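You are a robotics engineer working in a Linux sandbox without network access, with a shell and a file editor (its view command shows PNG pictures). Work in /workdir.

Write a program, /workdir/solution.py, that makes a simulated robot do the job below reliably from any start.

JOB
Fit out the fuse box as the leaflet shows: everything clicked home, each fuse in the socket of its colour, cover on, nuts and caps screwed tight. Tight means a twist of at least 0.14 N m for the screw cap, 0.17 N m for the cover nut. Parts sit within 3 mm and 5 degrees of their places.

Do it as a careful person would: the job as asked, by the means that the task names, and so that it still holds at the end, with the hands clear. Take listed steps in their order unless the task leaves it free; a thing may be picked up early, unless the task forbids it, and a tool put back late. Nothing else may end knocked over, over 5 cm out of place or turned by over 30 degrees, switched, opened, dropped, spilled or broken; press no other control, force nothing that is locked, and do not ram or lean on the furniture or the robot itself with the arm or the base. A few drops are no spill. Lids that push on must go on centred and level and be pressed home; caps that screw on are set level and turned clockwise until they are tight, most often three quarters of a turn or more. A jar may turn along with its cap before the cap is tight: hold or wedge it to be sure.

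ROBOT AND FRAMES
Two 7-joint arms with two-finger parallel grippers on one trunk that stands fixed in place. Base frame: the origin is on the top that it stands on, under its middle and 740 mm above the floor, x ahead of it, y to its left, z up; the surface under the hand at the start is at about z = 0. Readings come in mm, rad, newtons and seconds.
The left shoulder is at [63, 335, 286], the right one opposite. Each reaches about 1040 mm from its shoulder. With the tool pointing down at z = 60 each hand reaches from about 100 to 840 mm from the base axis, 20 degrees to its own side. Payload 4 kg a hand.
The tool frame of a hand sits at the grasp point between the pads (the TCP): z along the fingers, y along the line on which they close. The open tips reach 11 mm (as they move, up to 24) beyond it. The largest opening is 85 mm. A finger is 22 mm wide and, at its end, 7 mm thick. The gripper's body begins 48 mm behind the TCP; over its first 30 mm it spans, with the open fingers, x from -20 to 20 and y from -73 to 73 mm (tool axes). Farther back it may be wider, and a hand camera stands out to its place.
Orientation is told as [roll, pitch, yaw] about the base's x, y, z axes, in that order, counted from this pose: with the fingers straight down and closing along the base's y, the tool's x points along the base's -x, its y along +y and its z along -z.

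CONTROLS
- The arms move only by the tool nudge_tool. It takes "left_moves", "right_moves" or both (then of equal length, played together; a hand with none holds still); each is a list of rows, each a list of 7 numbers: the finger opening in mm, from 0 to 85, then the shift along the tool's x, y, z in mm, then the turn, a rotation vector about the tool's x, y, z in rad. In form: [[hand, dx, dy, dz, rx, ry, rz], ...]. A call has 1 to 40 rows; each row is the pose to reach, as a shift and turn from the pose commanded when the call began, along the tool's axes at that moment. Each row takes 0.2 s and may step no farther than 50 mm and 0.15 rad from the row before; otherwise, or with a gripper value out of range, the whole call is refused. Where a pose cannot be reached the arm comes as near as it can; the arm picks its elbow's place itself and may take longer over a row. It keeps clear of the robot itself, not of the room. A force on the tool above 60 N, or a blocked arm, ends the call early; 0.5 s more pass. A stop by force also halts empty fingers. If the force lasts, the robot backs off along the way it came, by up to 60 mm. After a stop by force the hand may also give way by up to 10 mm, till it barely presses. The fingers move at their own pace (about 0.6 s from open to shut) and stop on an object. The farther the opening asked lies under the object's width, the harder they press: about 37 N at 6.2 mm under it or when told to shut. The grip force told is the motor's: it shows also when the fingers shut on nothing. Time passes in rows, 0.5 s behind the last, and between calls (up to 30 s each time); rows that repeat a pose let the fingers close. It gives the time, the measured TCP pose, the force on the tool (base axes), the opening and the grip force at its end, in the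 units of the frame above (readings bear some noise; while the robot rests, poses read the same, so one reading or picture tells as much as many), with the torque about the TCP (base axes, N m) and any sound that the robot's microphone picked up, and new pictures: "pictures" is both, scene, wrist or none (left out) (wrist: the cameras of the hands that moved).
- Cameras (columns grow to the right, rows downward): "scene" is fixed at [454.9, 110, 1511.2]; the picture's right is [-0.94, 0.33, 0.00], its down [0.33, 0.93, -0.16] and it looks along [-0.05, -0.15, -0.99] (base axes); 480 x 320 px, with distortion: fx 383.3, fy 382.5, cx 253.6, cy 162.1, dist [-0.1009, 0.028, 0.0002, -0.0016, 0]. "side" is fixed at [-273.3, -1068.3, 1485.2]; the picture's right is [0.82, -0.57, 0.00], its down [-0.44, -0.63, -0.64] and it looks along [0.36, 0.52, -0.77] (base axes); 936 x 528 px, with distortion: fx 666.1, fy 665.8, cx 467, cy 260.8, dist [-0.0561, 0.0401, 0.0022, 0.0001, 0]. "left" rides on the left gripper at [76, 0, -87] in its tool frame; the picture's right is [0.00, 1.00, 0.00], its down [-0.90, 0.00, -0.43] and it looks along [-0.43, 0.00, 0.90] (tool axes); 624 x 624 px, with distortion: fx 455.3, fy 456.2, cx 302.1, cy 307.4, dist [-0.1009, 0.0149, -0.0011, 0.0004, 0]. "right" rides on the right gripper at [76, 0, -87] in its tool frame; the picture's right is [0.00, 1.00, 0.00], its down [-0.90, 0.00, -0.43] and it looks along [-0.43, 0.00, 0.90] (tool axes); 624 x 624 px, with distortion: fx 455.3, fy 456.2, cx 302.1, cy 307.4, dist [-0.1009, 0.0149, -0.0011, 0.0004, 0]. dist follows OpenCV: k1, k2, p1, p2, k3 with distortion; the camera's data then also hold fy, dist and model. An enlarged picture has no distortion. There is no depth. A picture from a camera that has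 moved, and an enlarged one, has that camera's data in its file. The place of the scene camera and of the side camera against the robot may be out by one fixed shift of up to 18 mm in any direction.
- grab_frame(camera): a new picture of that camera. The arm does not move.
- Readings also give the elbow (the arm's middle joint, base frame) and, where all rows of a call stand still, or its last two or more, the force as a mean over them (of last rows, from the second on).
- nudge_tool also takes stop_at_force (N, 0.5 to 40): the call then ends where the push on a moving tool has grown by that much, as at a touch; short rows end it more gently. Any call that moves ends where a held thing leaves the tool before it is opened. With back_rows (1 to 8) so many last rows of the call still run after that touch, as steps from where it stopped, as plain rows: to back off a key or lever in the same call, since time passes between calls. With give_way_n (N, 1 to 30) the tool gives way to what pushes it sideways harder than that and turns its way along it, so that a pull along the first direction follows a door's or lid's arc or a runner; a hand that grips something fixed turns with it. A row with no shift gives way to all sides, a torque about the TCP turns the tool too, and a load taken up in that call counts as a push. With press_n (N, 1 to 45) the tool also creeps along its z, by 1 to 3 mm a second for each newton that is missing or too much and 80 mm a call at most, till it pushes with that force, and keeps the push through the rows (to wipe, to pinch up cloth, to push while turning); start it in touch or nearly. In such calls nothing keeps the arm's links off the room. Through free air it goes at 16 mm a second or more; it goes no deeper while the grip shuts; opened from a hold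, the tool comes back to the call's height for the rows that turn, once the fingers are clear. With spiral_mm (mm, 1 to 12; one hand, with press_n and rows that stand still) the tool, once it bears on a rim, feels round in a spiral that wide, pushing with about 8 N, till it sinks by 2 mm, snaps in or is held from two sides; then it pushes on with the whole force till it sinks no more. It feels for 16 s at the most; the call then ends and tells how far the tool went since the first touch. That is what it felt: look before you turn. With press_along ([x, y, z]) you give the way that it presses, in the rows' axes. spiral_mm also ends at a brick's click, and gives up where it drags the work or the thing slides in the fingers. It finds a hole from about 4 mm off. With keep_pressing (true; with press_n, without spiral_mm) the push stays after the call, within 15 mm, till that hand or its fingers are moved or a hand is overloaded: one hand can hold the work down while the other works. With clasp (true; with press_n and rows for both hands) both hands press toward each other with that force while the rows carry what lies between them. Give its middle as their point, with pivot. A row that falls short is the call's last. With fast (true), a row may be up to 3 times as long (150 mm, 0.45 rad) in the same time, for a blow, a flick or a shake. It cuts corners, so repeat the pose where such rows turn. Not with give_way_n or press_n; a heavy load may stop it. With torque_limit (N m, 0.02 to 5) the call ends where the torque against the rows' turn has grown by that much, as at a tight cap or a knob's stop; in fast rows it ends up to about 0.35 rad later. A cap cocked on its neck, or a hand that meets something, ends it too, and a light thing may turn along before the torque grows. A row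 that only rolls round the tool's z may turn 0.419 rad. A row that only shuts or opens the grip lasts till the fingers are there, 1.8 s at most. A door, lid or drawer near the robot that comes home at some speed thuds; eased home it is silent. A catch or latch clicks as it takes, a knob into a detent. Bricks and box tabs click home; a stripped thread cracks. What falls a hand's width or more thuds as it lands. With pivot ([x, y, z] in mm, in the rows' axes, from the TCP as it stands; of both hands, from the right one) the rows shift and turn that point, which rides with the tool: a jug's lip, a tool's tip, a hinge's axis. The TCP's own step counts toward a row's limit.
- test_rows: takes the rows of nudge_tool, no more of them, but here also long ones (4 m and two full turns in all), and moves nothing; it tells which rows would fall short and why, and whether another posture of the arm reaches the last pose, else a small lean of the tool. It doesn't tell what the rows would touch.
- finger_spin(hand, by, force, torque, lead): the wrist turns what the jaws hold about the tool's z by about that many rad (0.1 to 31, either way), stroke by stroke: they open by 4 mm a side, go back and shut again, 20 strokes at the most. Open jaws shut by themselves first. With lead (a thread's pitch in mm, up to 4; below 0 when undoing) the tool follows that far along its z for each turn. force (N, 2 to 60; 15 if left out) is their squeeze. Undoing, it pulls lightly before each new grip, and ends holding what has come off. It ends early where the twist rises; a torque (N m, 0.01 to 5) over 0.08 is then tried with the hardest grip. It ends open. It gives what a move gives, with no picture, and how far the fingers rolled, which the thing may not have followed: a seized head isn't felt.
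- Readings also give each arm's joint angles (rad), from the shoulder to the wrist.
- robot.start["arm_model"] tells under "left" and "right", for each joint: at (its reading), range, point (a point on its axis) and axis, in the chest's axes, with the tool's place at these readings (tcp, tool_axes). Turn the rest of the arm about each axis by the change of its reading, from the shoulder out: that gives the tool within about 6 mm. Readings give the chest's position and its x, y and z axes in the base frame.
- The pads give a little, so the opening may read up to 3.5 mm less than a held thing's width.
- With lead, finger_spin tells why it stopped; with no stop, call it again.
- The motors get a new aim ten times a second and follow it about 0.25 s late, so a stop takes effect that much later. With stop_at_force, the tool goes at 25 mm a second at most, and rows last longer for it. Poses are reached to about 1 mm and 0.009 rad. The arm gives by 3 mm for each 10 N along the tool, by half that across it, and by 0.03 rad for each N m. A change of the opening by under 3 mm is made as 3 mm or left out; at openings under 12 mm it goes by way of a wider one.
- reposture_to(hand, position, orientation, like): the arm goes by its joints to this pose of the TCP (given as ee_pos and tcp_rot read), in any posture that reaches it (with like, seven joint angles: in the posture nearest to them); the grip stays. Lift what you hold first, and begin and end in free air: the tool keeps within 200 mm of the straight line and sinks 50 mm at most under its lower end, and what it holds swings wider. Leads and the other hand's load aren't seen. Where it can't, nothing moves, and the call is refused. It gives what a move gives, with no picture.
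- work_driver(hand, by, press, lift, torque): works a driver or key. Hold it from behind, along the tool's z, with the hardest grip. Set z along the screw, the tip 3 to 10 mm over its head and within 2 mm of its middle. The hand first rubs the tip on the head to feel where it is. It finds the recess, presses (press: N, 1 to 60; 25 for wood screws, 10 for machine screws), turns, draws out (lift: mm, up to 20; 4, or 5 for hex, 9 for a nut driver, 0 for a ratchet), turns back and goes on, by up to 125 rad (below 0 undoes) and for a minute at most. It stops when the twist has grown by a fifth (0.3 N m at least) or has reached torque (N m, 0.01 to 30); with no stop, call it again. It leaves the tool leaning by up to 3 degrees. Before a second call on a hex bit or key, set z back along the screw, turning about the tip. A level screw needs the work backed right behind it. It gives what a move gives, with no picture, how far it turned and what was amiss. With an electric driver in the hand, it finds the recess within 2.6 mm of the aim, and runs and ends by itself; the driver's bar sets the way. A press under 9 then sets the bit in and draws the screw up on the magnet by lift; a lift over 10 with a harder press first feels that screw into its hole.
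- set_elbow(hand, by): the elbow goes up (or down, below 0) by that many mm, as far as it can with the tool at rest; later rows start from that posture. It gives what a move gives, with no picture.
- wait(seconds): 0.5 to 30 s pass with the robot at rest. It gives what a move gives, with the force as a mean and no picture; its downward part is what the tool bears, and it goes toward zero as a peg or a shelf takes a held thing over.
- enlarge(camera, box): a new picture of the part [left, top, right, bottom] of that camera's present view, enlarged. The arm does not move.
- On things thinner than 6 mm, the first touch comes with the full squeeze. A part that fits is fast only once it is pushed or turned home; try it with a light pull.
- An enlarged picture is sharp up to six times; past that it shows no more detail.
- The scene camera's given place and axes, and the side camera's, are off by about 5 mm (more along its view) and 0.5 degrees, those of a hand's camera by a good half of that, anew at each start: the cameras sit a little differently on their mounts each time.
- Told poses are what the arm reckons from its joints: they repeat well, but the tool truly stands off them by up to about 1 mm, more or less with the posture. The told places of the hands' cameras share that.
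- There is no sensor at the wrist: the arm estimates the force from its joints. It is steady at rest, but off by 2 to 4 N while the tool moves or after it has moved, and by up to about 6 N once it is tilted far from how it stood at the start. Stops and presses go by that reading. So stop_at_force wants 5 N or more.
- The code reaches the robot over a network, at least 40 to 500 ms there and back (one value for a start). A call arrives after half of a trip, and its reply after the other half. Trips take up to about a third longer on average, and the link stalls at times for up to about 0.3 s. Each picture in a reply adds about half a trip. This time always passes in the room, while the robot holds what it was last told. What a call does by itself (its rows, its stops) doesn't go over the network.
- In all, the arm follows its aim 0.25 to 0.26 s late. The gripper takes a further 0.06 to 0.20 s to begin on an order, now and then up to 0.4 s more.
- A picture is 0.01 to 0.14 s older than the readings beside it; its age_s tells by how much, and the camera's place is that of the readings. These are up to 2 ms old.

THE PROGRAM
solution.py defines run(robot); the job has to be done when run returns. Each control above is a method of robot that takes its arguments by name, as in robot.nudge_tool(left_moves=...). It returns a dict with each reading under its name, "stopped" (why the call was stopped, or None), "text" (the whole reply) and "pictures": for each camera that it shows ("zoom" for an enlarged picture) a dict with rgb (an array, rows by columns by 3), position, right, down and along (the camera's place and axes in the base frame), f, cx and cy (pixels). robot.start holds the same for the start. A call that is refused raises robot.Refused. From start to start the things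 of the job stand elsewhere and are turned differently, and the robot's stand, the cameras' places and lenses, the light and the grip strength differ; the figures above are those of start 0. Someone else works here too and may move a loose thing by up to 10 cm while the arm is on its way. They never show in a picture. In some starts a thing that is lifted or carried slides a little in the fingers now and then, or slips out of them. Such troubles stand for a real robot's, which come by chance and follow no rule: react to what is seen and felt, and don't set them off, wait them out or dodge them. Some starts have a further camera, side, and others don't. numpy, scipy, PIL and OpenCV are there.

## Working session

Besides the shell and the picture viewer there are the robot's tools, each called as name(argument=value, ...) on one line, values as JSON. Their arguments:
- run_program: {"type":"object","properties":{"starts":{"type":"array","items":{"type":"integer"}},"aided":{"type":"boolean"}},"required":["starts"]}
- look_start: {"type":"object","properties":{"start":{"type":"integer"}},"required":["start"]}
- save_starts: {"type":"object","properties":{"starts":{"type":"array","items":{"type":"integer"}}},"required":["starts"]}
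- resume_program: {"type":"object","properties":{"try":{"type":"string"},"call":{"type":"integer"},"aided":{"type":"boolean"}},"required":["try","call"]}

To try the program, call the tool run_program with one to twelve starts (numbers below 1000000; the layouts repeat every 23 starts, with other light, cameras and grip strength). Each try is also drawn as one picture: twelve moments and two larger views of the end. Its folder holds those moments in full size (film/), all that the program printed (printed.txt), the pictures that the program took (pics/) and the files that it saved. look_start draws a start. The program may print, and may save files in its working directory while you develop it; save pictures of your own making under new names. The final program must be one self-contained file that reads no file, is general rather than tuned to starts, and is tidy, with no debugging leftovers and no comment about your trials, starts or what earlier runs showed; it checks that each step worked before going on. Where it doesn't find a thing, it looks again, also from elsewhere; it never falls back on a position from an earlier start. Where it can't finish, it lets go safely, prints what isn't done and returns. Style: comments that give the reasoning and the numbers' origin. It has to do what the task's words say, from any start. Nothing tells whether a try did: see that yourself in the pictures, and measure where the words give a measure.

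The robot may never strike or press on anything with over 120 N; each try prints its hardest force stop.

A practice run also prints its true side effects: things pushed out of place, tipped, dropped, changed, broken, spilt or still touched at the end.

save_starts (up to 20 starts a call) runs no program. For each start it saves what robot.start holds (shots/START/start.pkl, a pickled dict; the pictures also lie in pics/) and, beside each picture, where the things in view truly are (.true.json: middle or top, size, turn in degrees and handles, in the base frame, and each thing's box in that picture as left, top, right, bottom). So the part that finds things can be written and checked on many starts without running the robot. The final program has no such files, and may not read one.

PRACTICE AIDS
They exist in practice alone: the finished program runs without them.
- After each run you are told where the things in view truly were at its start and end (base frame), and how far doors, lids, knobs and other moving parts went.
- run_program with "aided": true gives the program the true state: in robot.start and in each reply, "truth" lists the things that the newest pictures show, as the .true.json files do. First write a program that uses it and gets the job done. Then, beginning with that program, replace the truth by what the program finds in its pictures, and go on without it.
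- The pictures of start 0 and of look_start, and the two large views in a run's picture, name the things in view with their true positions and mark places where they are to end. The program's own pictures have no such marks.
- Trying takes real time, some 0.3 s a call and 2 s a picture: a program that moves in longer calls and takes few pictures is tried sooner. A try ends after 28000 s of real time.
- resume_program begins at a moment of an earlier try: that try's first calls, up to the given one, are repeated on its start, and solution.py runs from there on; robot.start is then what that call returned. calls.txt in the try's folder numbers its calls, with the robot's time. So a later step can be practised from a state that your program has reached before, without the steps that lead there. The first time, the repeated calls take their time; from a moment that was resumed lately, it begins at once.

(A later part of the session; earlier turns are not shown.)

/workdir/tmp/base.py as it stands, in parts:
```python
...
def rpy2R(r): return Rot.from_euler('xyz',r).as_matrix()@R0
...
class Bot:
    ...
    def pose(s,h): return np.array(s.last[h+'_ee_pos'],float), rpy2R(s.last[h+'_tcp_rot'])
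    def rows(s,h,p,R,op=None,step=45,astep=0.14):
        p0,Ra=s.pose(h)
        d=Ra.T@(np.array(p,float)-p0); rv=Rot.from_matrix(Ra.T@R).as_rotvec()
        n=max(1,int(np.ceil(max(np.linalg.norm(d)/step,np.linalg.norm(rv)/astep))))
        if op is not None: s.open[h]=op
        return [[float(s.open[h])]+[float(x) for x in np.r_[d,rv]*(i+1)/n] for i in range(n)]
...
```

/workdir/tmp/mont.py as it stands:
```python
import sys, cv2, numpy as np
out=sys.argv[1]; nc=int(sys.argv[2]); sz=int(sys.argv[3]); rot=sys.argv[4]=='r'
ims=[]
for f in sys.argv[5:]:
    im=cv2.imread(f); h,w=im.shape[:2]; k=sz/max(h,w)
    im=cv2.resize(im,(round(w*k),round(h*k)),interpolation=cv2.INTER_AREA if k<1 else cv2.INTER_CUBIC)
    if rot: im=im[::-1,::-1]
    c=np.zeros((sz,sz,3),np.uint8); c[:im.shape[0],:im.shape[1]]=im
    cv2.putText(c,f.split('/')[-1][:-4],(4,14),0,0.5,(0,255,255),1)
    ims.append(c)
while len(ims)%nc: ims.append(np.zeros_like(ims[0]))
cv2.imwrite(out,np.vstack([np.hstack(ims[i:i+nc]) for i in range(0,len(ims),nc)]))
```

run_program(starts=[0])

```text
start 0: the program ran to its end; ended at 50 s after 41 calls; force stops 0; side effects: none; picture: runs/005_start0/film.png
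truly, at the start (base frame, mm): bottle fuse middle [518.0, -553.0, 25.0], turned -115.0 degrees; bottle fuse middle [341.0, -336.0, 25.0], turned 7.0 degrees; bottle fuse middle [427.0, -522.0, 25.0], turned 135.0 degrees; bottle fuse middle [226.0, -461.0, 25.0], turned 143.0 degrees; fuse box cover middle [380.0, 267.0, 35.0], turned -90.0 degrees; screw cap middle [534.0, -198.0, 17.0], turned 4.0 degrees; screw cap middle [304.0, -253.0, 17.0], turned 141.0 degrees; screw cap middle [375.0, -271.0, 17.0], turned 158.0 degrees; screw cap middle [517.0, -368.0, 17.0], turned -155.0 degrees; main switch middle [325.0, -406.0, 38.0], turned -105.0 degrees; earth-leakage breaker middle [337.0, -534.0, 18.0], turned 85.0 degrees; staircase timer middle [677.0, -311.0, 18.0], turned -161.0 degrees; bell transformer middle [182.0, -281.0, 18.0], turned -60.0 degrees; neutral bar middle [194.0, -160.0, 7.0], turned -126.0 degrees; earth bar middle [205.0, -51.0, 7.0], turned -73.0 degrees; cable grommet middle [129.0, 8.0, 13.0], turned -136.0 degrees
truly, at the end (base frame, mm): bottle fuse middle [518.0, -553.0, 25.0], turned -115.0 degrees; bottle fuse middle [341.0, -336.0, 25.0], turned 7.0 degrees; bottle fuse middle [427.0, -522.0, 25.0], turned 135.0 degrees; bottle fuse middle [226.0, -461.0, 25.0], turned 143.0 degrees; fuse box cover middle [380.0, 267.0, 35.0], turned -90.0 degrees; screw cap middle [534.0, -198.0, 17.0], turned 4.0 degrees; screw cap middle [304.0, -253.0, 17.0], turned 141.0 degrees; screw cap middle [375.0, -271.0, 17.0], turned 158.0 degrees; screw cap middle [517.0, -368.0, 17.0], turned -155.0 degrees; main switch middle [325.0, -406.0, 38.0], turned -105.0 degrees; earth-leakage breaker middle [337.0, -534.0, 18.0], turned 85.0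 degrees; staircase timer middle [677.0, -311.0, 18.0], turned -161.0 degrees; bell transformer middle [182.0, -281.0, 18.0], turned -60.0 degrees; neutral bar middle [194.0, -160.0, 7.0], turned -126.0 degrees; earth bar middle [205.0, -51.0, 7.0], turned -73.0 degrees; cable grommet middle [129.0, 8.0, 13.0], turned -136.0 degrees
go right [ 368.3 -534.   174.8] -> [ 368.2 -534.3  174.3] [0.0, 0.445, 0.004] None [-2.0, 0.8, 0.6] 85.2
go right [ 301.6 -478.9  146.3] -> [ 301.9 -478.4  147.3] [0.0, -0.26, -1.005] None [-0.5, -0.7, 1.5] 85.2
go right [ 356.3 -406.   198.8] -> [ 355.7 -406.2  198.5] [0.003, 0.448, 0.003] None [-2.3, 0.0, 1.5] 85.2
go right [ 235.7 -406.   148.8] -> [ 272.2 -406.1  163.3] [-0.004, -0.191, 0.005] None [0.0, 0.4, 2.0] 85.2
go right [ 255.7 -362.4  135.8] -> [ 272.5 -405.1  163.3] [0.005, -0.194, 0.004] None [-0.1, 0.2, 2.3] 85.2
go right [ 279.6 -300.5  118.3] -> [ 272.  -404.5  161.9] [0.005, -0.194, 0.012] None [0.3, -0.2, 1.8] 85.2
go right [ 404.9 -261.8  155.8] -> [ 358.4 -313.2  158.8] [-0.012, 0.215, 0.197] None [-1.8, 1.8, 1.2] 85.2
go right [ 708.3 -311.   174.8] -> [ 435.2 -315.3  162.1] [0.011, 0.264, 0.162] None [-1.6, 0.9, 1.9] 85.2
go right [ 587.7 -311.   130.8] -> [ 520.2 -310.7  145.3] [0.004, -0.133, 0.094] None [-1.0, 0.2, 1.5] 85.2
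go right [ 219.8 -142.3  145.8] -> [ 501.3 -301.8  145.7] [-0.002, -0.105, 0.131] None [-0.9, 0.4, 0.8] 85.2
go right [ 207.8 -263.3  224.8] -> [ 208.1 -264.9  226.8] [0.009, 0.444, 0.607] None [-2.3, 0.6, 1.8] 85.2
go right [ 427 -395  337] -> [ 426.7 -394.2  336. ] [-0.004, 0.0, -0.004] None [-1.3, 1.2, 0.8] 85.2
go left [160.3   8.  151.8] -> [159.8   7.7 151.5] [0.005, 0.442, 0.002] None [0.2, -1.3, 0.7] 85.2
go left [217.5   8.  124.4] -> [218.6   8.4 125.1] [-0.017, 0.892, -0.014] None [6.0, -2.1, 0.6] 85.2
go left [288.5  15.  116.4] -> [288.   15.3 115.9] [0.002, 0.897, 0.002] None [4.0, -2.6, 0.2] 85.2
go left [293.5 -51.  118.4] -> [292.9 -51.3 117.5] [0.005, 0.897, 0.002] None [3.7, -2.0, 2.1] 85.2
go left [411.3 267.  343.8] -> [410.5 266.5 344.4] [-0.002, 0.443, 0.001] None [3.0, -1.7, -0.7] 85.2
go left [379.9 429.1 296. ] -> [397.7 318.8 325.8] [-0.129, 0.167, -0.653] stopped in row 7 (left hand): the arm was blocked (upper arm on something outside); the commanded pose is now the measured one [-0.2, -2.2, 0.9] 85.2
go left [401.3 -35.  308.8] -> [399.7 -35.2 308.7] [0.0, 0.444, -0.005] None [1.0, -3.6, 0.1] 85.2
go left [220.5 -35.  208.8] -> [222.7 -35.3 209.4] [-0.002, -0.353, 0.009] None [-1.4, -2.6, 0.1] 85.2
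go left [369.9 114.5 208.8] -> [369.9 113.8 210.2] [-0.002, -0.361, -1.576] None [-0.9, -2.2, -0.6] 85.2
```

```bash
cd /workdir; P=runs/005_start0; ls $P; python3 tmp/mont.py tmp/m.png 3 624 n $P/{elb_top,elb_obl,main_top,main_obl,fuse_obl,cap_top}.png;  python3 tmp/mont.py tmp/m2.png 3 624 n $P/{tim_obl,bell_top,grom_top,grom_obl,nut_obl,ebar_obl}.png; python3 tmp/mont.py tmp/m3.png 2 624 n $P/{cover_top,box_top,box_obl,box_obl2}.png
```

```text
bell_top.pkl
bell_top.png
box_obl.pkl
box_obl.png
box_obl2.pkl
box_obl2.png
box_top.pkl
box_top.png
calls.txt
cap_obl.pkl
cap_obl.png
cap_top.pkl
cap_top.png
cover_obl.pkl
cover_obl.png
cover_top.pkl
cover_top.png
ebar_obl.pkl
ebar_obl.png
elb_obl.pkl
elb_obl.png
elb_top.pkl
elb_top.png
film
film.png
fuse_obl.pkl
fuse_obl.png
grom_obl.pkl
grom_obl.png
grom_top.pkl
grom_top.png
main_obl.pkl
main_obl.png
main_top.pkl
main_top.png
nbar_top.pkl
nbar_top.png
nut_obl.pkl
nut_obl.png
pics
printed.txt
solution.py
tim_obl.pkl
tim_obl.png
tim_top.pkl
tim_top.png
```

View /workdir/tmp/m.png

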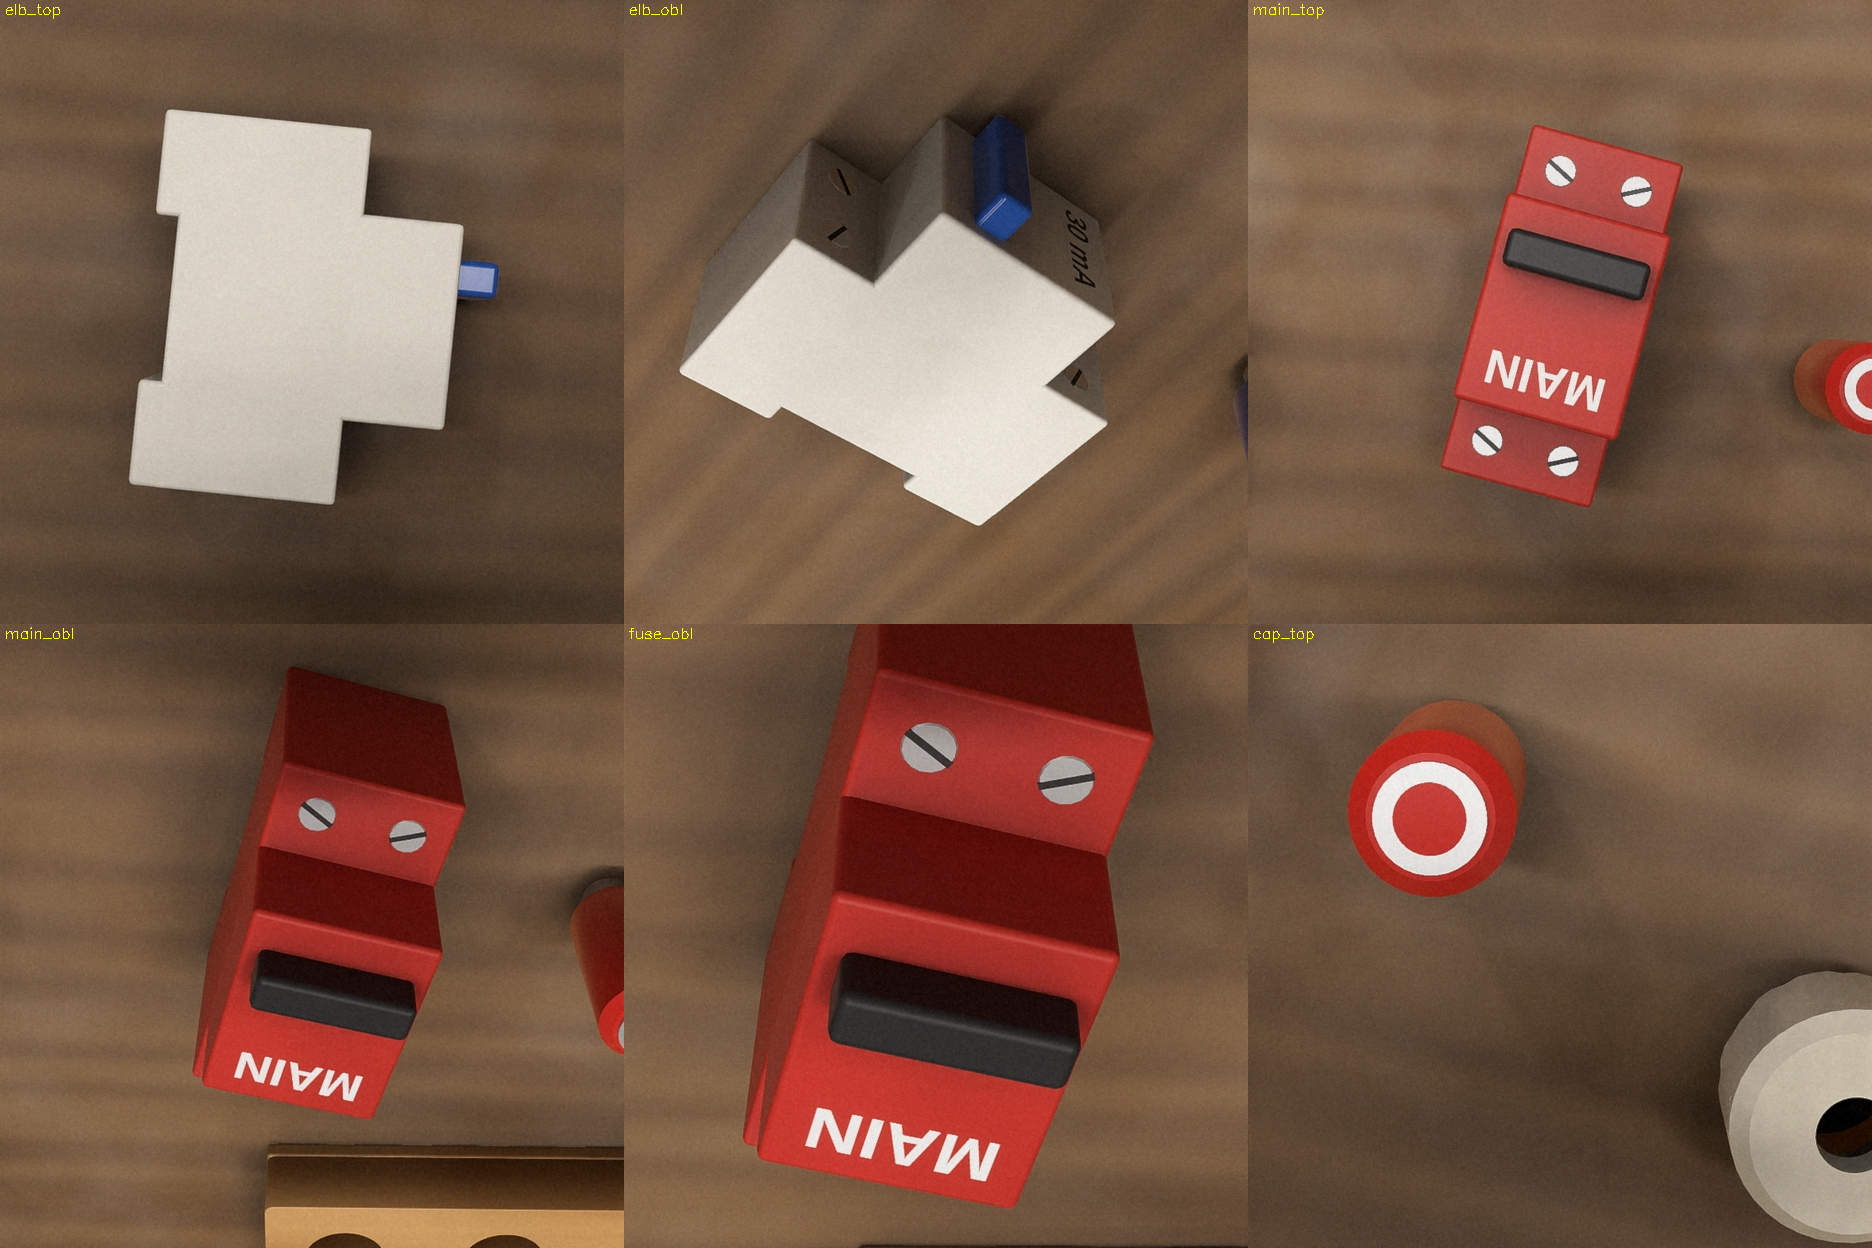

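View /workdir/tmp/m2.png

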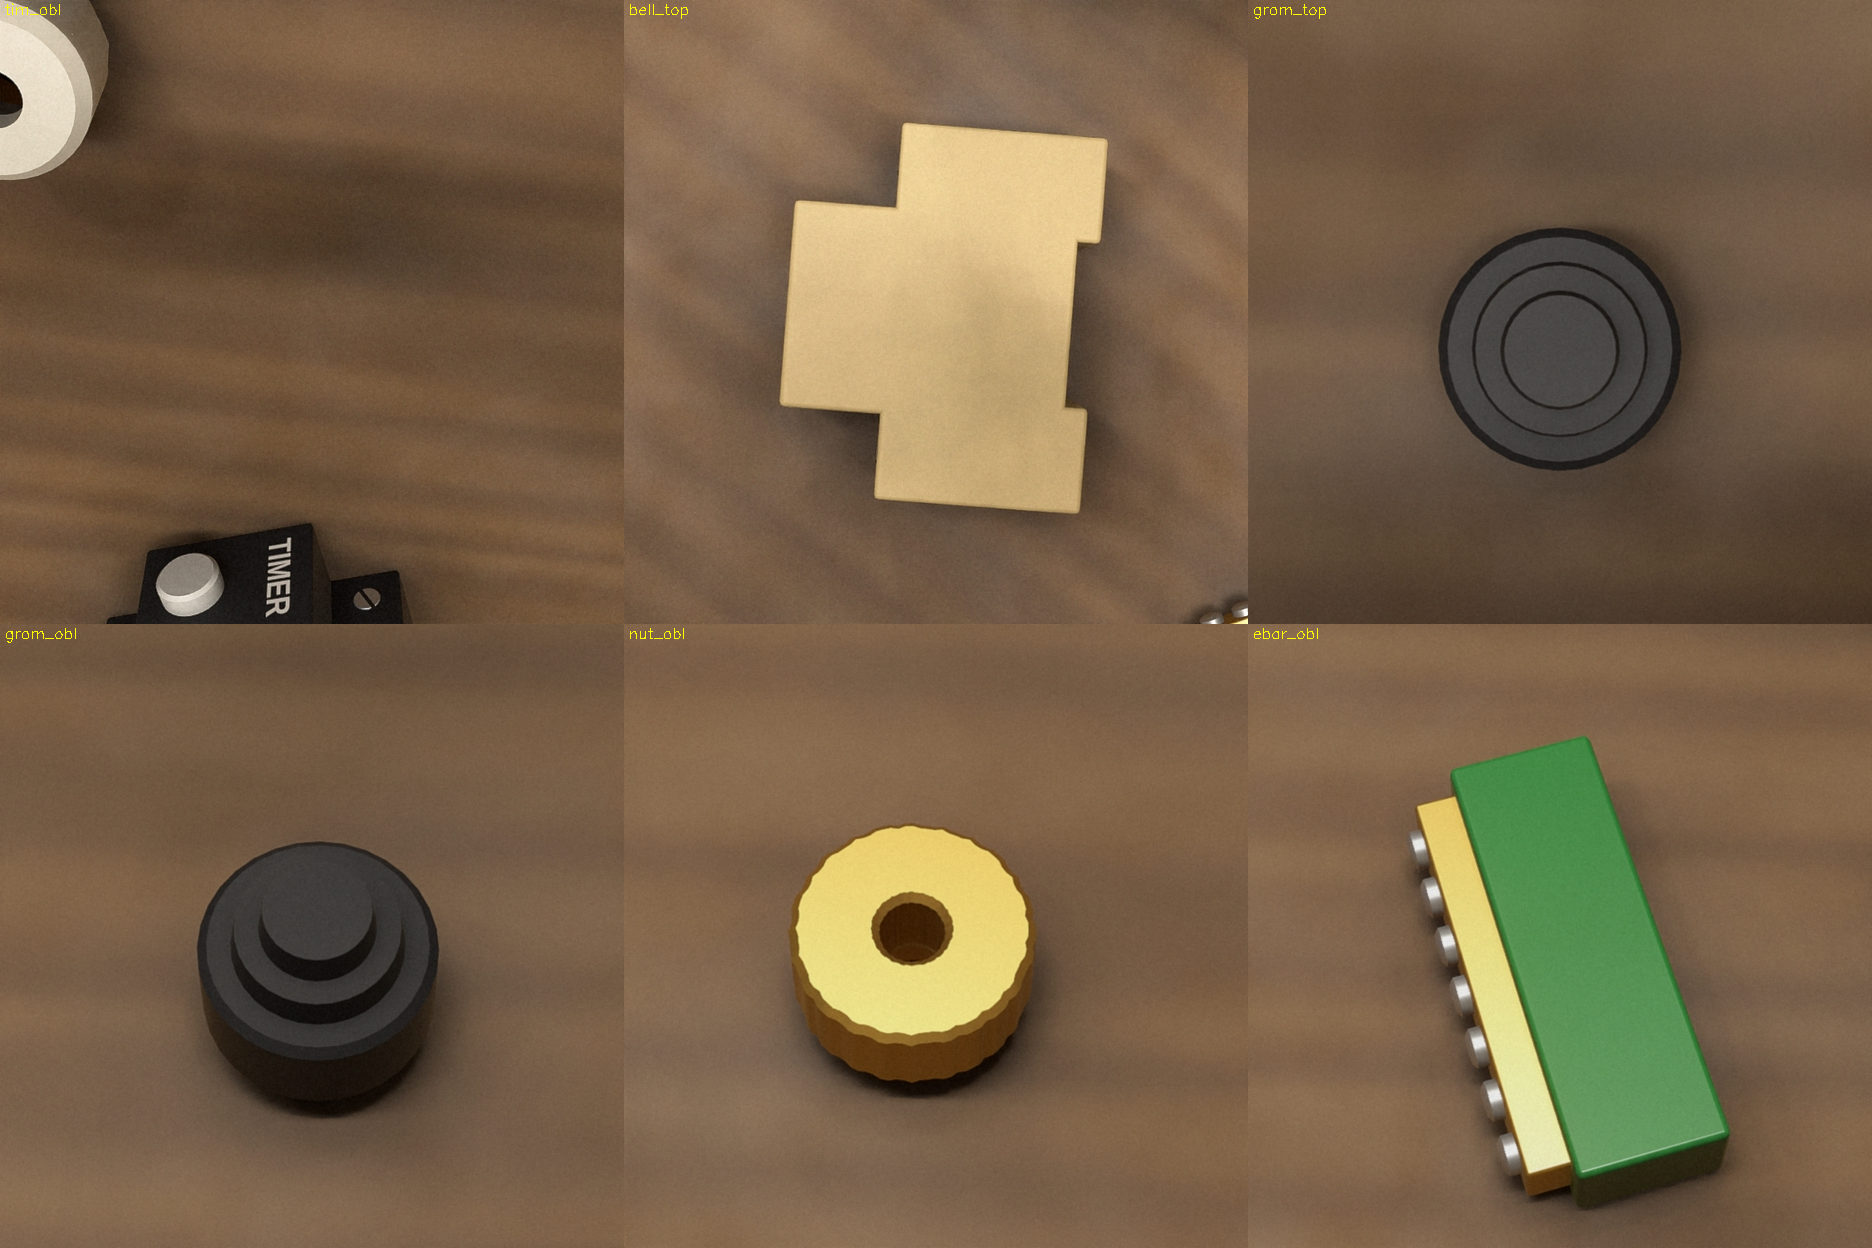

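View /workdir/tmp/m3.png

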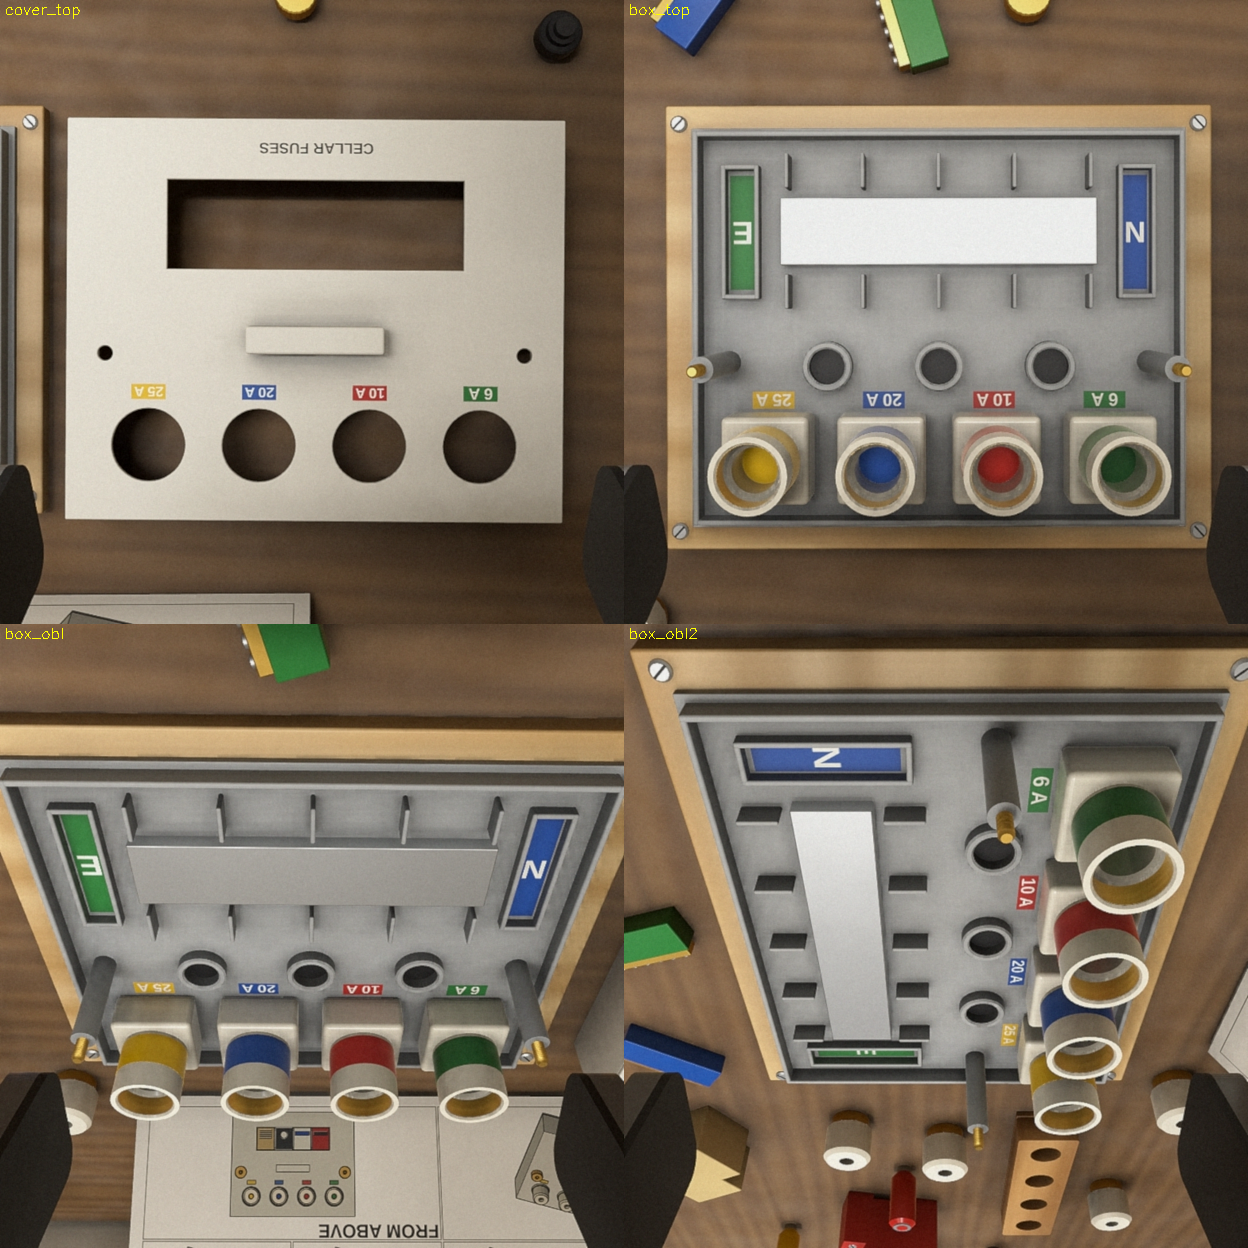

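View /workdir/runs/005_start0/film.png

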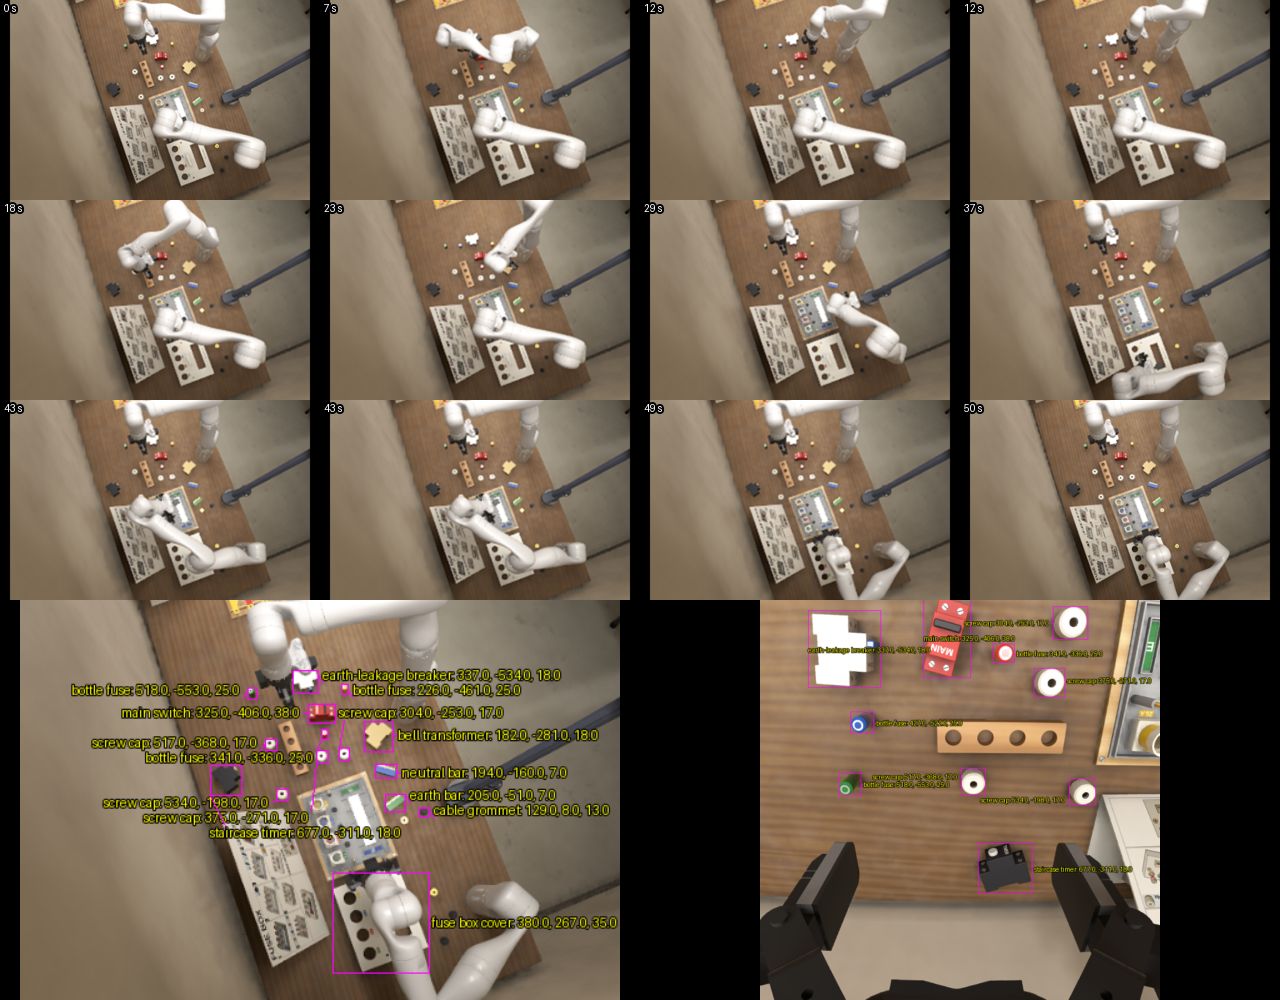

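```bash
cd /workdir; cat > tmp/k0.py <<'E'
import pickle, numpy as np
from scipy.spatial.transform import Rotation as Rot
np.set_printoptions(precision=3,suppress=True,linewidth=150)
for st in (0,5):
  s=pickle.load(open(f'shots/{st}/start.pkl','rb'))
  for h in('left','right'):
    m=s['arm_model'][h]; P=np.array(m['point'])+s['chest position']; A=np.array(m['axis']); A/=np.linalg.norm(A,axis=1)[:,None]
    R=np.eye(3); t=np.zeros(3); P0=[];A0=[]
    for i in range(7):
        P0.append(R@P[i]+t); A0.append(R@A[i])
        Ri=Rot.from_rotvec(A[i]*(0-m['at'][i])).as_matrix()
        t=t+R@(P[i]-Ri@P[i]); R=R@Ri
    print(st,h); print(np.c_[P0,A0]); print(R@(np.array(m['tcp'])+s['chest position'])+t); print(R@np.array(m['tool_axes']).T)
E
python3 tmp/k0.py
```

```text
0 left
[[  60.1    330.1    157.6      0.       0.      -1.   ]
 [  60.071  335.512  285.9      0.       1.       0.   ]
 [  60.049  341.872  496.268    0.       0.       1.   ]
 [  60.12   335.481  706.769    0.       1.      -0.   ]
 [  60.211  329.177  915.149    0.       0.       1.   ]
 [  60.181  328.986 1021.086    0.       1.      -0.   ]
 [  60.174  328.806 1188.486    0.       0.       1.   ]]
[  60.202  328.803 1330.586]
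[[-1.  0.  0.]
 [-0. -1.  0.]
 [ 0.  0.  1.]]
0 right
[[  60.1   -329.9    157.6      0.       0.       1.   ]
 [  60.046 -335.282  285.9      0.       1.       0.   ]
 [  60.082 -341.685  496.327    0.       0.      -1.   ]
 [  60.007 -335.274  706.722   -0.       1.       0.   ]
 [  60.026 -328.944  915.193    0.       0.      -1.   ]
 [  60.012 -328.786 1021.112   -0.       1.       0.   ]
 [  60.031 -328.634 1188.512    0.       0.      -1.   ]]
[  60.063 -328.703 1330.612]
[[-1.  0. -0.]
 [-0. -1. -0.]
 [-0. -0.  1.]]
5 left
[[  60.1    330.     157.6      0.       0.      -1.   ]
 [  60.123  335.401  285.9     -0.       1.       0.   ]
 [  60.105  341.705  496.339    0.      -0.       1.   ]
 [  60.151  335.386  706.711   -0.       1.      -0.   ]
 [  60.216  328.931  915.169    0.      -0.       1.   ]
 [  60.167  328.837 1021.079   -0.       1.       0.   ]
 [  60.161  328.63  1188.579    0.       0.       1.   ]]
[  60.17   328.617 1330.579]
[[-1.  0.  0.]
 [-0. -1.  0.]
 [ 0.  0.  1.]]
5 right
[[  60.1   -330.     157.6      0.       0.       1.   ]
 [  60.041 -335.376  285.9     -0.       1.       0.   ]
 [  60.098 -341.739  496.345    0.       0.      -1.   ]
 [  60.039 -335.431  706.73    -0.       1.      -0.   ]
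 [  60.077 -328.949  915.152    0.      -0.      -1.   ]
 [  60.096 -328.79  1021.113    0.       1.      -0.   ]
 [  60.117 -328.613 1188.513   -0.      -0.      -1.   ]]
[  60.078 -328.588 1330.613]
[[-1.  0.  0.]
 [-0. -1.  0.]
 [ 0.  0.  1.]]
```

```bash
cd /workdir; cat > tmp/kin.py <<'E'
import numpy as np
from scipy.spatial.transform import Rotation as Rot
def rot(axis,a):
    a=np.asarray(a,float); c,s=np.cos(a),np.sin(a); R=np.zeros(a.shape+(3,3)); i,j=(axis+1)%3,(axis+2)%3
    R[...,axis,axis]=1; R[...,i,i]=c; R[...,j,j]=c; R[...,j,i]=s; R[...,i,j]=-s
    return R
class Kin:
    def __init__(s,start,h):
        m=start['arm_model'][h]; chest=np.array(start['chest position'])
        P=np.array(m['point'])+chest; A=np.array(m['axis']); A/=np.linalg.norm(A,axis=1)[:,None]
        R=np.eye(3); t=np.zeros(3); P0=[];A0=[]
        for i in range(7):
            P0.append(R@P[i]+t); A0.append(R@A[i]); Ri=Rot.from_rotvec(-A[i]*m['at'][i]).as_matrix()
            t=t+R@(P[i]-Ri@P[i]); R=R@Ri
        s.P=np.array(P0+[R@(np.array(m['tcp'])+chest)+t]); s.ax=np.abs(A0).argmax(1); s.sg=np.sign(np.array(A0)[range(7),s.ax])
        s.T=np.round(R@np.array(m['tool_axes']).T); s.lim=np.array(m['range'])
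        s.S=np.r_[s.P[0,:2],s.P[1,2]]; s.L1=s.P[3,2]-s.P[1,2]; s.L2=s.P[5,2]-s.P[3,2]; s.L3=s.P[7,2]-s.P[5,2]
    def fk(s,q):
        q=np.atleast_2d(q); n=len(q); R=np.tile(np.eye(3),(n,1,1)); pts=np.zeros((n,8,3)); axs=np.zeros((n,7,3)); pts[:,0]=s.P[0]
        for i in range(7):
            axs[:,i]=R[:,:,s.ax[i]]*s.sg[i]; R=R@rot(s.ax[i],q[:,i]*s.sg[i]); pts[:,i+1]=pts[:,i]+R@(s.P[i+1]-s.P[i])
        return pts,axs,R@s.T
    def polish(s,q,p,R,it=3):
        q=q.copy()
        for _ in range(it):
            pts,axs,Rq=s.fk(q)
            e=np.c_[(p-pts[:,7])/300,Rot.from_matrix(R@Rq.transpose(0,2,1)).as_rotvec()]
            J=np.concatenate([np.cross(axs,pts[:,7:]-pts[:,:7])/300,axs],2)
            q+=(J@np.linalg.solve(J.transpose(0,2,1)@J+1e-4*np.eye(6),e[...,None]))[...,0]
        return q,np.linalg.norm(e,axis=1)*300
    def ik(s,p,R,sw=np.radians(np.arange(-90,91,10))):
        W=p-s.L3*R[:,2]; d=W-s.S; D=np.linalg.norm(d); u=d/D
        c4=(D*D-s.L1**2-s.L2**2)/(2*s.L1*s.L2)
        if abs(c4)>1: return np.zeros((0,7)),np.zeros(0)
        q4=np.arccos(c4); a=(s.L1**2+D*D-s.L2**2)/(2*D); r=np.sqrt(s.L1**2-a*a)
        up=np.array([0,0,1.])-u[2]*u; up/=np.linalg.norm(up); side=np.cross(u,up)
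        v=np.cos(sw)[:,None]*up+np.sin(sw)[:,None]*side
        z=(a*u+r*v)/s.L1; y=np.cross(v,u); R3=np.stack([np.cross(y,z),y,z],2)
        Rw=(R3@rot(1,q4)).transpose(0,2,1)@R@s.T.T
        def zyz(M,f):
            return np.c_[np.arctan2(f*M[:,1,2],f*M[:,0,2]),f*np.arccos(np.clip(M[:,2,2],-1,1)),np.arctan2(f*M[:,2,1],-f*M[:,2,0])]
        q=np.vstack([np.c_[zyz(R3,f),np.full(len(sw),q4),zyz(Rw,g)] for f in(1,-1) for g in(1,-1)])*s.sg
        return q,np.tile(sw,4)
    def margin(s,q): return np.minimum(q-s.lim[:,0],s.lim[:,1]-q)
    def swivel(s,q):
        pts=s.fk(q)[0][0]; u=pts[5]-s.S; u/=np.linalg.norm(u); up=np.array([0,0,1.])-u[2]*u; up/=np.linalg.norm(up); e=pts[3]-s.S
        return np.degrees(np.arctan2(e@np.cross(u,up),e@up))
E
cat tmp/base.py tmp/kin.py > solution.py; cat >> solution.py <<'E'
import time
def run(robot):
    np.set_printoptions(precision=2,suppress=True,linewidth=150)
    b=Bot(robot); K={h:Kin(robot.start,h) for h in('left','right')}
    def show(h,tag):
        q=np.array(b.last[h+'_joint angles']); print('   ',tag,b.last['time_s'],q,'sw %.0f'%K[h].swivel(q),'fkerr',K[h].fk(q)[0][0,7]-b.pose(h)[0], 'real %.1f'%(time.time()-t0))
    def rep(h,p,rpy):
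        p=np.array(p,float); R=rpy2R(rpy); q,sw=K[h].ik(p,R); m=K[h].margin(q).min(1)
        c=np.abs(sw)+10*np.maximum(0,0.4-m)+0.05*np.abs(q).sum(1); i=c.argmin(); qq,e=K[h].polish(q[i:i+1],p,R)
        print('plan',h,p,rpy,qq[0],np.degrees(sw[i]),e)
        try: b.last=robot.reposture_to(hand=h,position=p.tolist(),orientation=list(rpy),like=qq[0].tolist())
        except robot.Refused as ex: print('refused',ex); return
        print('   ',b.pose(h)[0],b.last[h+'_tcp_rot'],b.last['stopped']); show(h,'rep')
        for d in([0,0,-40],[0,0,-80],[0,0,0],[30,30,0],[30,30,0]):
            b.last=robot.nudge_tool(**{h+'_moves':b.rows(h,p+d,R)}); show(h,str(d))
    t0=time.time()
    rep('right',[400,-300,220],[0,0,0])
    print(b.last['text'])
    rep('right',[400,-300,220],[0,0,3.0])
    rep('right',[350,-100,220],[0,0,-1.57])
    rep('right',[350,-300,220],[0,0.7,1.57])
    rep('right',[400,-400,300],[0,0,2.0])
    rep('left',[380,267,250],[0,0,1.57])
    rep('left',[330,0,250],[0,0,3.1])
    rep('left',[200,330,220],[0,-0.5,3.1])
    r=robot.test_rows(left_moves=[[85,0,0,100,0,0,0],[85,800,0,100,0,0,0]]); print(r)
E
```

```text
(no output)
```

run_program(starts=[0])

```text
start 0: the program ran to its end; ended at 98 s after 49 calls; force stops 0; side effects: none; picture: runs/006_start0/film.png
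truly, at the start (base frame, mm): bottle fuse middle [518.0, -553.0, 25.0], turned -115.0 degrees; bottle fuse middle [341.0, -336.0, 25.0], turned 7.0 degrees; bottle fuse middle [427.0, -522.0, 25.0], turned 135.0 degrees; bottle fuse middle [226.0, -461.0, 25.0], turned 143.0 degrees; fuse box cover middle [380.0, 267.0, 35.0], turned -90.0 degrees; screw cap middle [534.0, -198.0, 17.0], turned 4.0 degrees; screw cap middle [304.0, -253.0, 17.0], turned 141.0 degrees; screw cap middle [375.0, -271.0, 17.0], turned 158.0 degrees; screw cap middle [517.0, -368.0, 17.0], turned -155.0 degrees; main switch middle [325.0, -406.0, 38.0], turned -105.0 degrees; earth-leakage breaker middle [337.0, -534.0, 18.0], turned 85.0 degrees; staircase timer middle [677.0, -311.0, 18.0], turned -161.0 degrees; bell transformer middle [182.0, -281.0, 18.0], turned -60.0 degrees; neutral bar middle [194.0, -160.0, 7.0], turned -126.0 degrees; earth bar middle [205.0, -51.0, 7.0], turned -73.0 degrees; cable grommet middle [129.0, 8.0, 13.0], turned -136.0 degrees
truly, at the end (base frame, mm): bottle fuse middle [518.0, -553.0, 25.0], turned -115.0 degrees; bottle fuse middle [341.0, -336.0, 25.0], turned 7.0 degrees; bottle fuse middle [427.0, -522.0, 25.0], turned 135.0 degrees; bottle fuse middle [226.0, -461.0, 25.0], turned 143.0 degrees; fuse box cover middle [380.0, 267.0, 35.0], turned -90.0 degrees; screw cap middle [534.0, -198.0, 17.0], turned 4.0 degrees; screw cap middle [304.0, -253.0, 17.0], turned 141.0 degrees; screw cap middle [375.0, -271.0, 17.0], turned 158.0 degrees; screw cap middle [517.0, -368.0, 17.0], turned -155.0 degrees; main switch middle [325.0, -406.0, 38.0], turned -105.0 degrees; earth-leakage breaker middle [337.0, -534.0, 18.0], turned 85.0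 degrees; staircase timer middle [677.0, -311.0, 18.0], turned -161.0 degrees; bell transformer middle [182.0, -281.0, 18.0], turned -60.0 degrees; neutral bar middle [194.0, -160.0, 7.0], turned -126.0 degrees; earth bar middle [205.0, -51.0, 7.0], turned -73.0 degrees; cable grommet middle [129.0, 8.0, 13.0], turned -136.0 degrees
 73.5 [ 0.24  0.11  0.05  1.94 -0.    1.09  1.38] sw -1 fkerr [-0.16  0.42  0.08] real 84.0
    [0, 0, -40] 74.4 [ 0.23  0.17  0.04  2.02 -0.01  0.96  1.39] sw -1 fkerr [ 0.24  0.43 -0.38] real 85.2
    [0, 0, -80] 75.3 [ 0.18  0.24 -0.01  2.09 -0.01  0.82  1.39] sw -1 fkerr [-0.19  0.65 -0.31] real 86.3
    [0, 0, 0] 76.4 [ 0.17  0.11 -0.01  1.94 -0.01  1.09  1.39] sw -1 fkerr [-0.3   0.06 -0.21] real 88.0
    [30, 30, 0] 77.2 [0.11 0.17 0.02 1.86 0.   1.11 1.49] sw -1 fkerr [0.37 0.25 0.37] real 89.1
    [30, 30, 0] 78.1 [0.12 0.17 0.02 1.87 0.   1.11 1.48] sw -1 fkerr [0.1  0.23 0.45] real 90.2
plan left [330.   0. 250.] [0, 0, 3.1] [ 0.88  0.33  0.    1.64 -0.    1.17 -0.84] 0.0 [0.]
    [330.    0.  250.2] [-0.002, 0.005, 3.1] None
    rep 85.7 [ 0.91  0.33  0.03  1.65 -0.01  1.16 -0.84] sw -1 fkerr [-0.2   0.38 -0.54] real 99.0
    [0, 0, -40] 86.5 [ 0.89  0.38  0.02  1.72 -0.02  1.05 -0.82] sw -1 fkerr [-0.17 -0.03  0.04] real 100.5
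    [0, 0, -80] 87.4 [ 0.9   0.43  0.02  1.78 -0.01  0.93 -0.83] sw -1 fkerr [ 0.84 -0.1   0.71] real 101.4
    [0, 0, 0] 88.6 [ 0.9   0.33  0.02  1.65 -0.01  1.16 -0.83] sw -1 fkerr [ 0.34  0.33 -0.13] real 102.7
    [30, 30, 0] 89.5 [ 0.81  0.33  0.04  1.66 -0.02  1.16 -0.72] sw -0 fkerr [0.26 0.19 0.34] real 103.6
    [30, 30, 0] 90.4 [ 0.81  0.33  0.04  1.65 -0.01  1.16 -0.73] sw -0 fkerr [ 0.07 -0.22  0.17] real 104.4
plan left [200. 330. 220.] [0, -0.5, 3.1] [0.02 0.13 0.   2.18 0.01 1.33 0.02] 0.0 [0.]
    [199.6 330.4 220. ] [0.005, -0.501, 3.098] None
    rep 93.4 [0.05 0.13 0.04 2.18 0.01 1.33 0.03] sw -1 fkerr [0.35 0.14 0.48] real 107.6
    [0, 0, -40] 94.3 [0.05 0.22 0.04 2.24 0.01 1.18 0.02] sw -1 fkerr [0.34 0.06 0.23] real 109.3
    [0, 0, -80] 95.2 [0.04 0.32 0.04 2.31 0.   1.02 0.04] sw -0 fkerr [-0.3  -0.09  0.1 ] real 110.4
    [0, 0, 0] 96.3 [0.05 0.12 0.04 2.18 0.01 1.32 0.02] sw -1 fkerr [0.06 0.   0.55] real 111.7
    [30, 30, 0] 97.1 [-0.01  0.2   0.08  2.09  0.05  1.36  0.11] sw 0 fkerr [-0.17  0.24  0.26] real 112.7
    [30, 30, 0] 98.0 [-0.    0.2   0.07  2.09  0.06  1.35  0.1 ] sw -0 fkerr [0.34 0.37 0.21] real 113.6
{'stopped': None, 'text': 'left hand would fall short: row 2 (row 2: joint 4 at its end (1 is at the shoulder); short by 281.0 mm and 0.0 rad; no clear posture reaches the last pose from here)', 'left hand would fall short': 'row 2 (row 2: joint 4 at its end (1 is at the shoulder); short by 281.0 mm and 0.0 rad; no clear posture reaches the last pose from here)', 'pictures': {}}
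```

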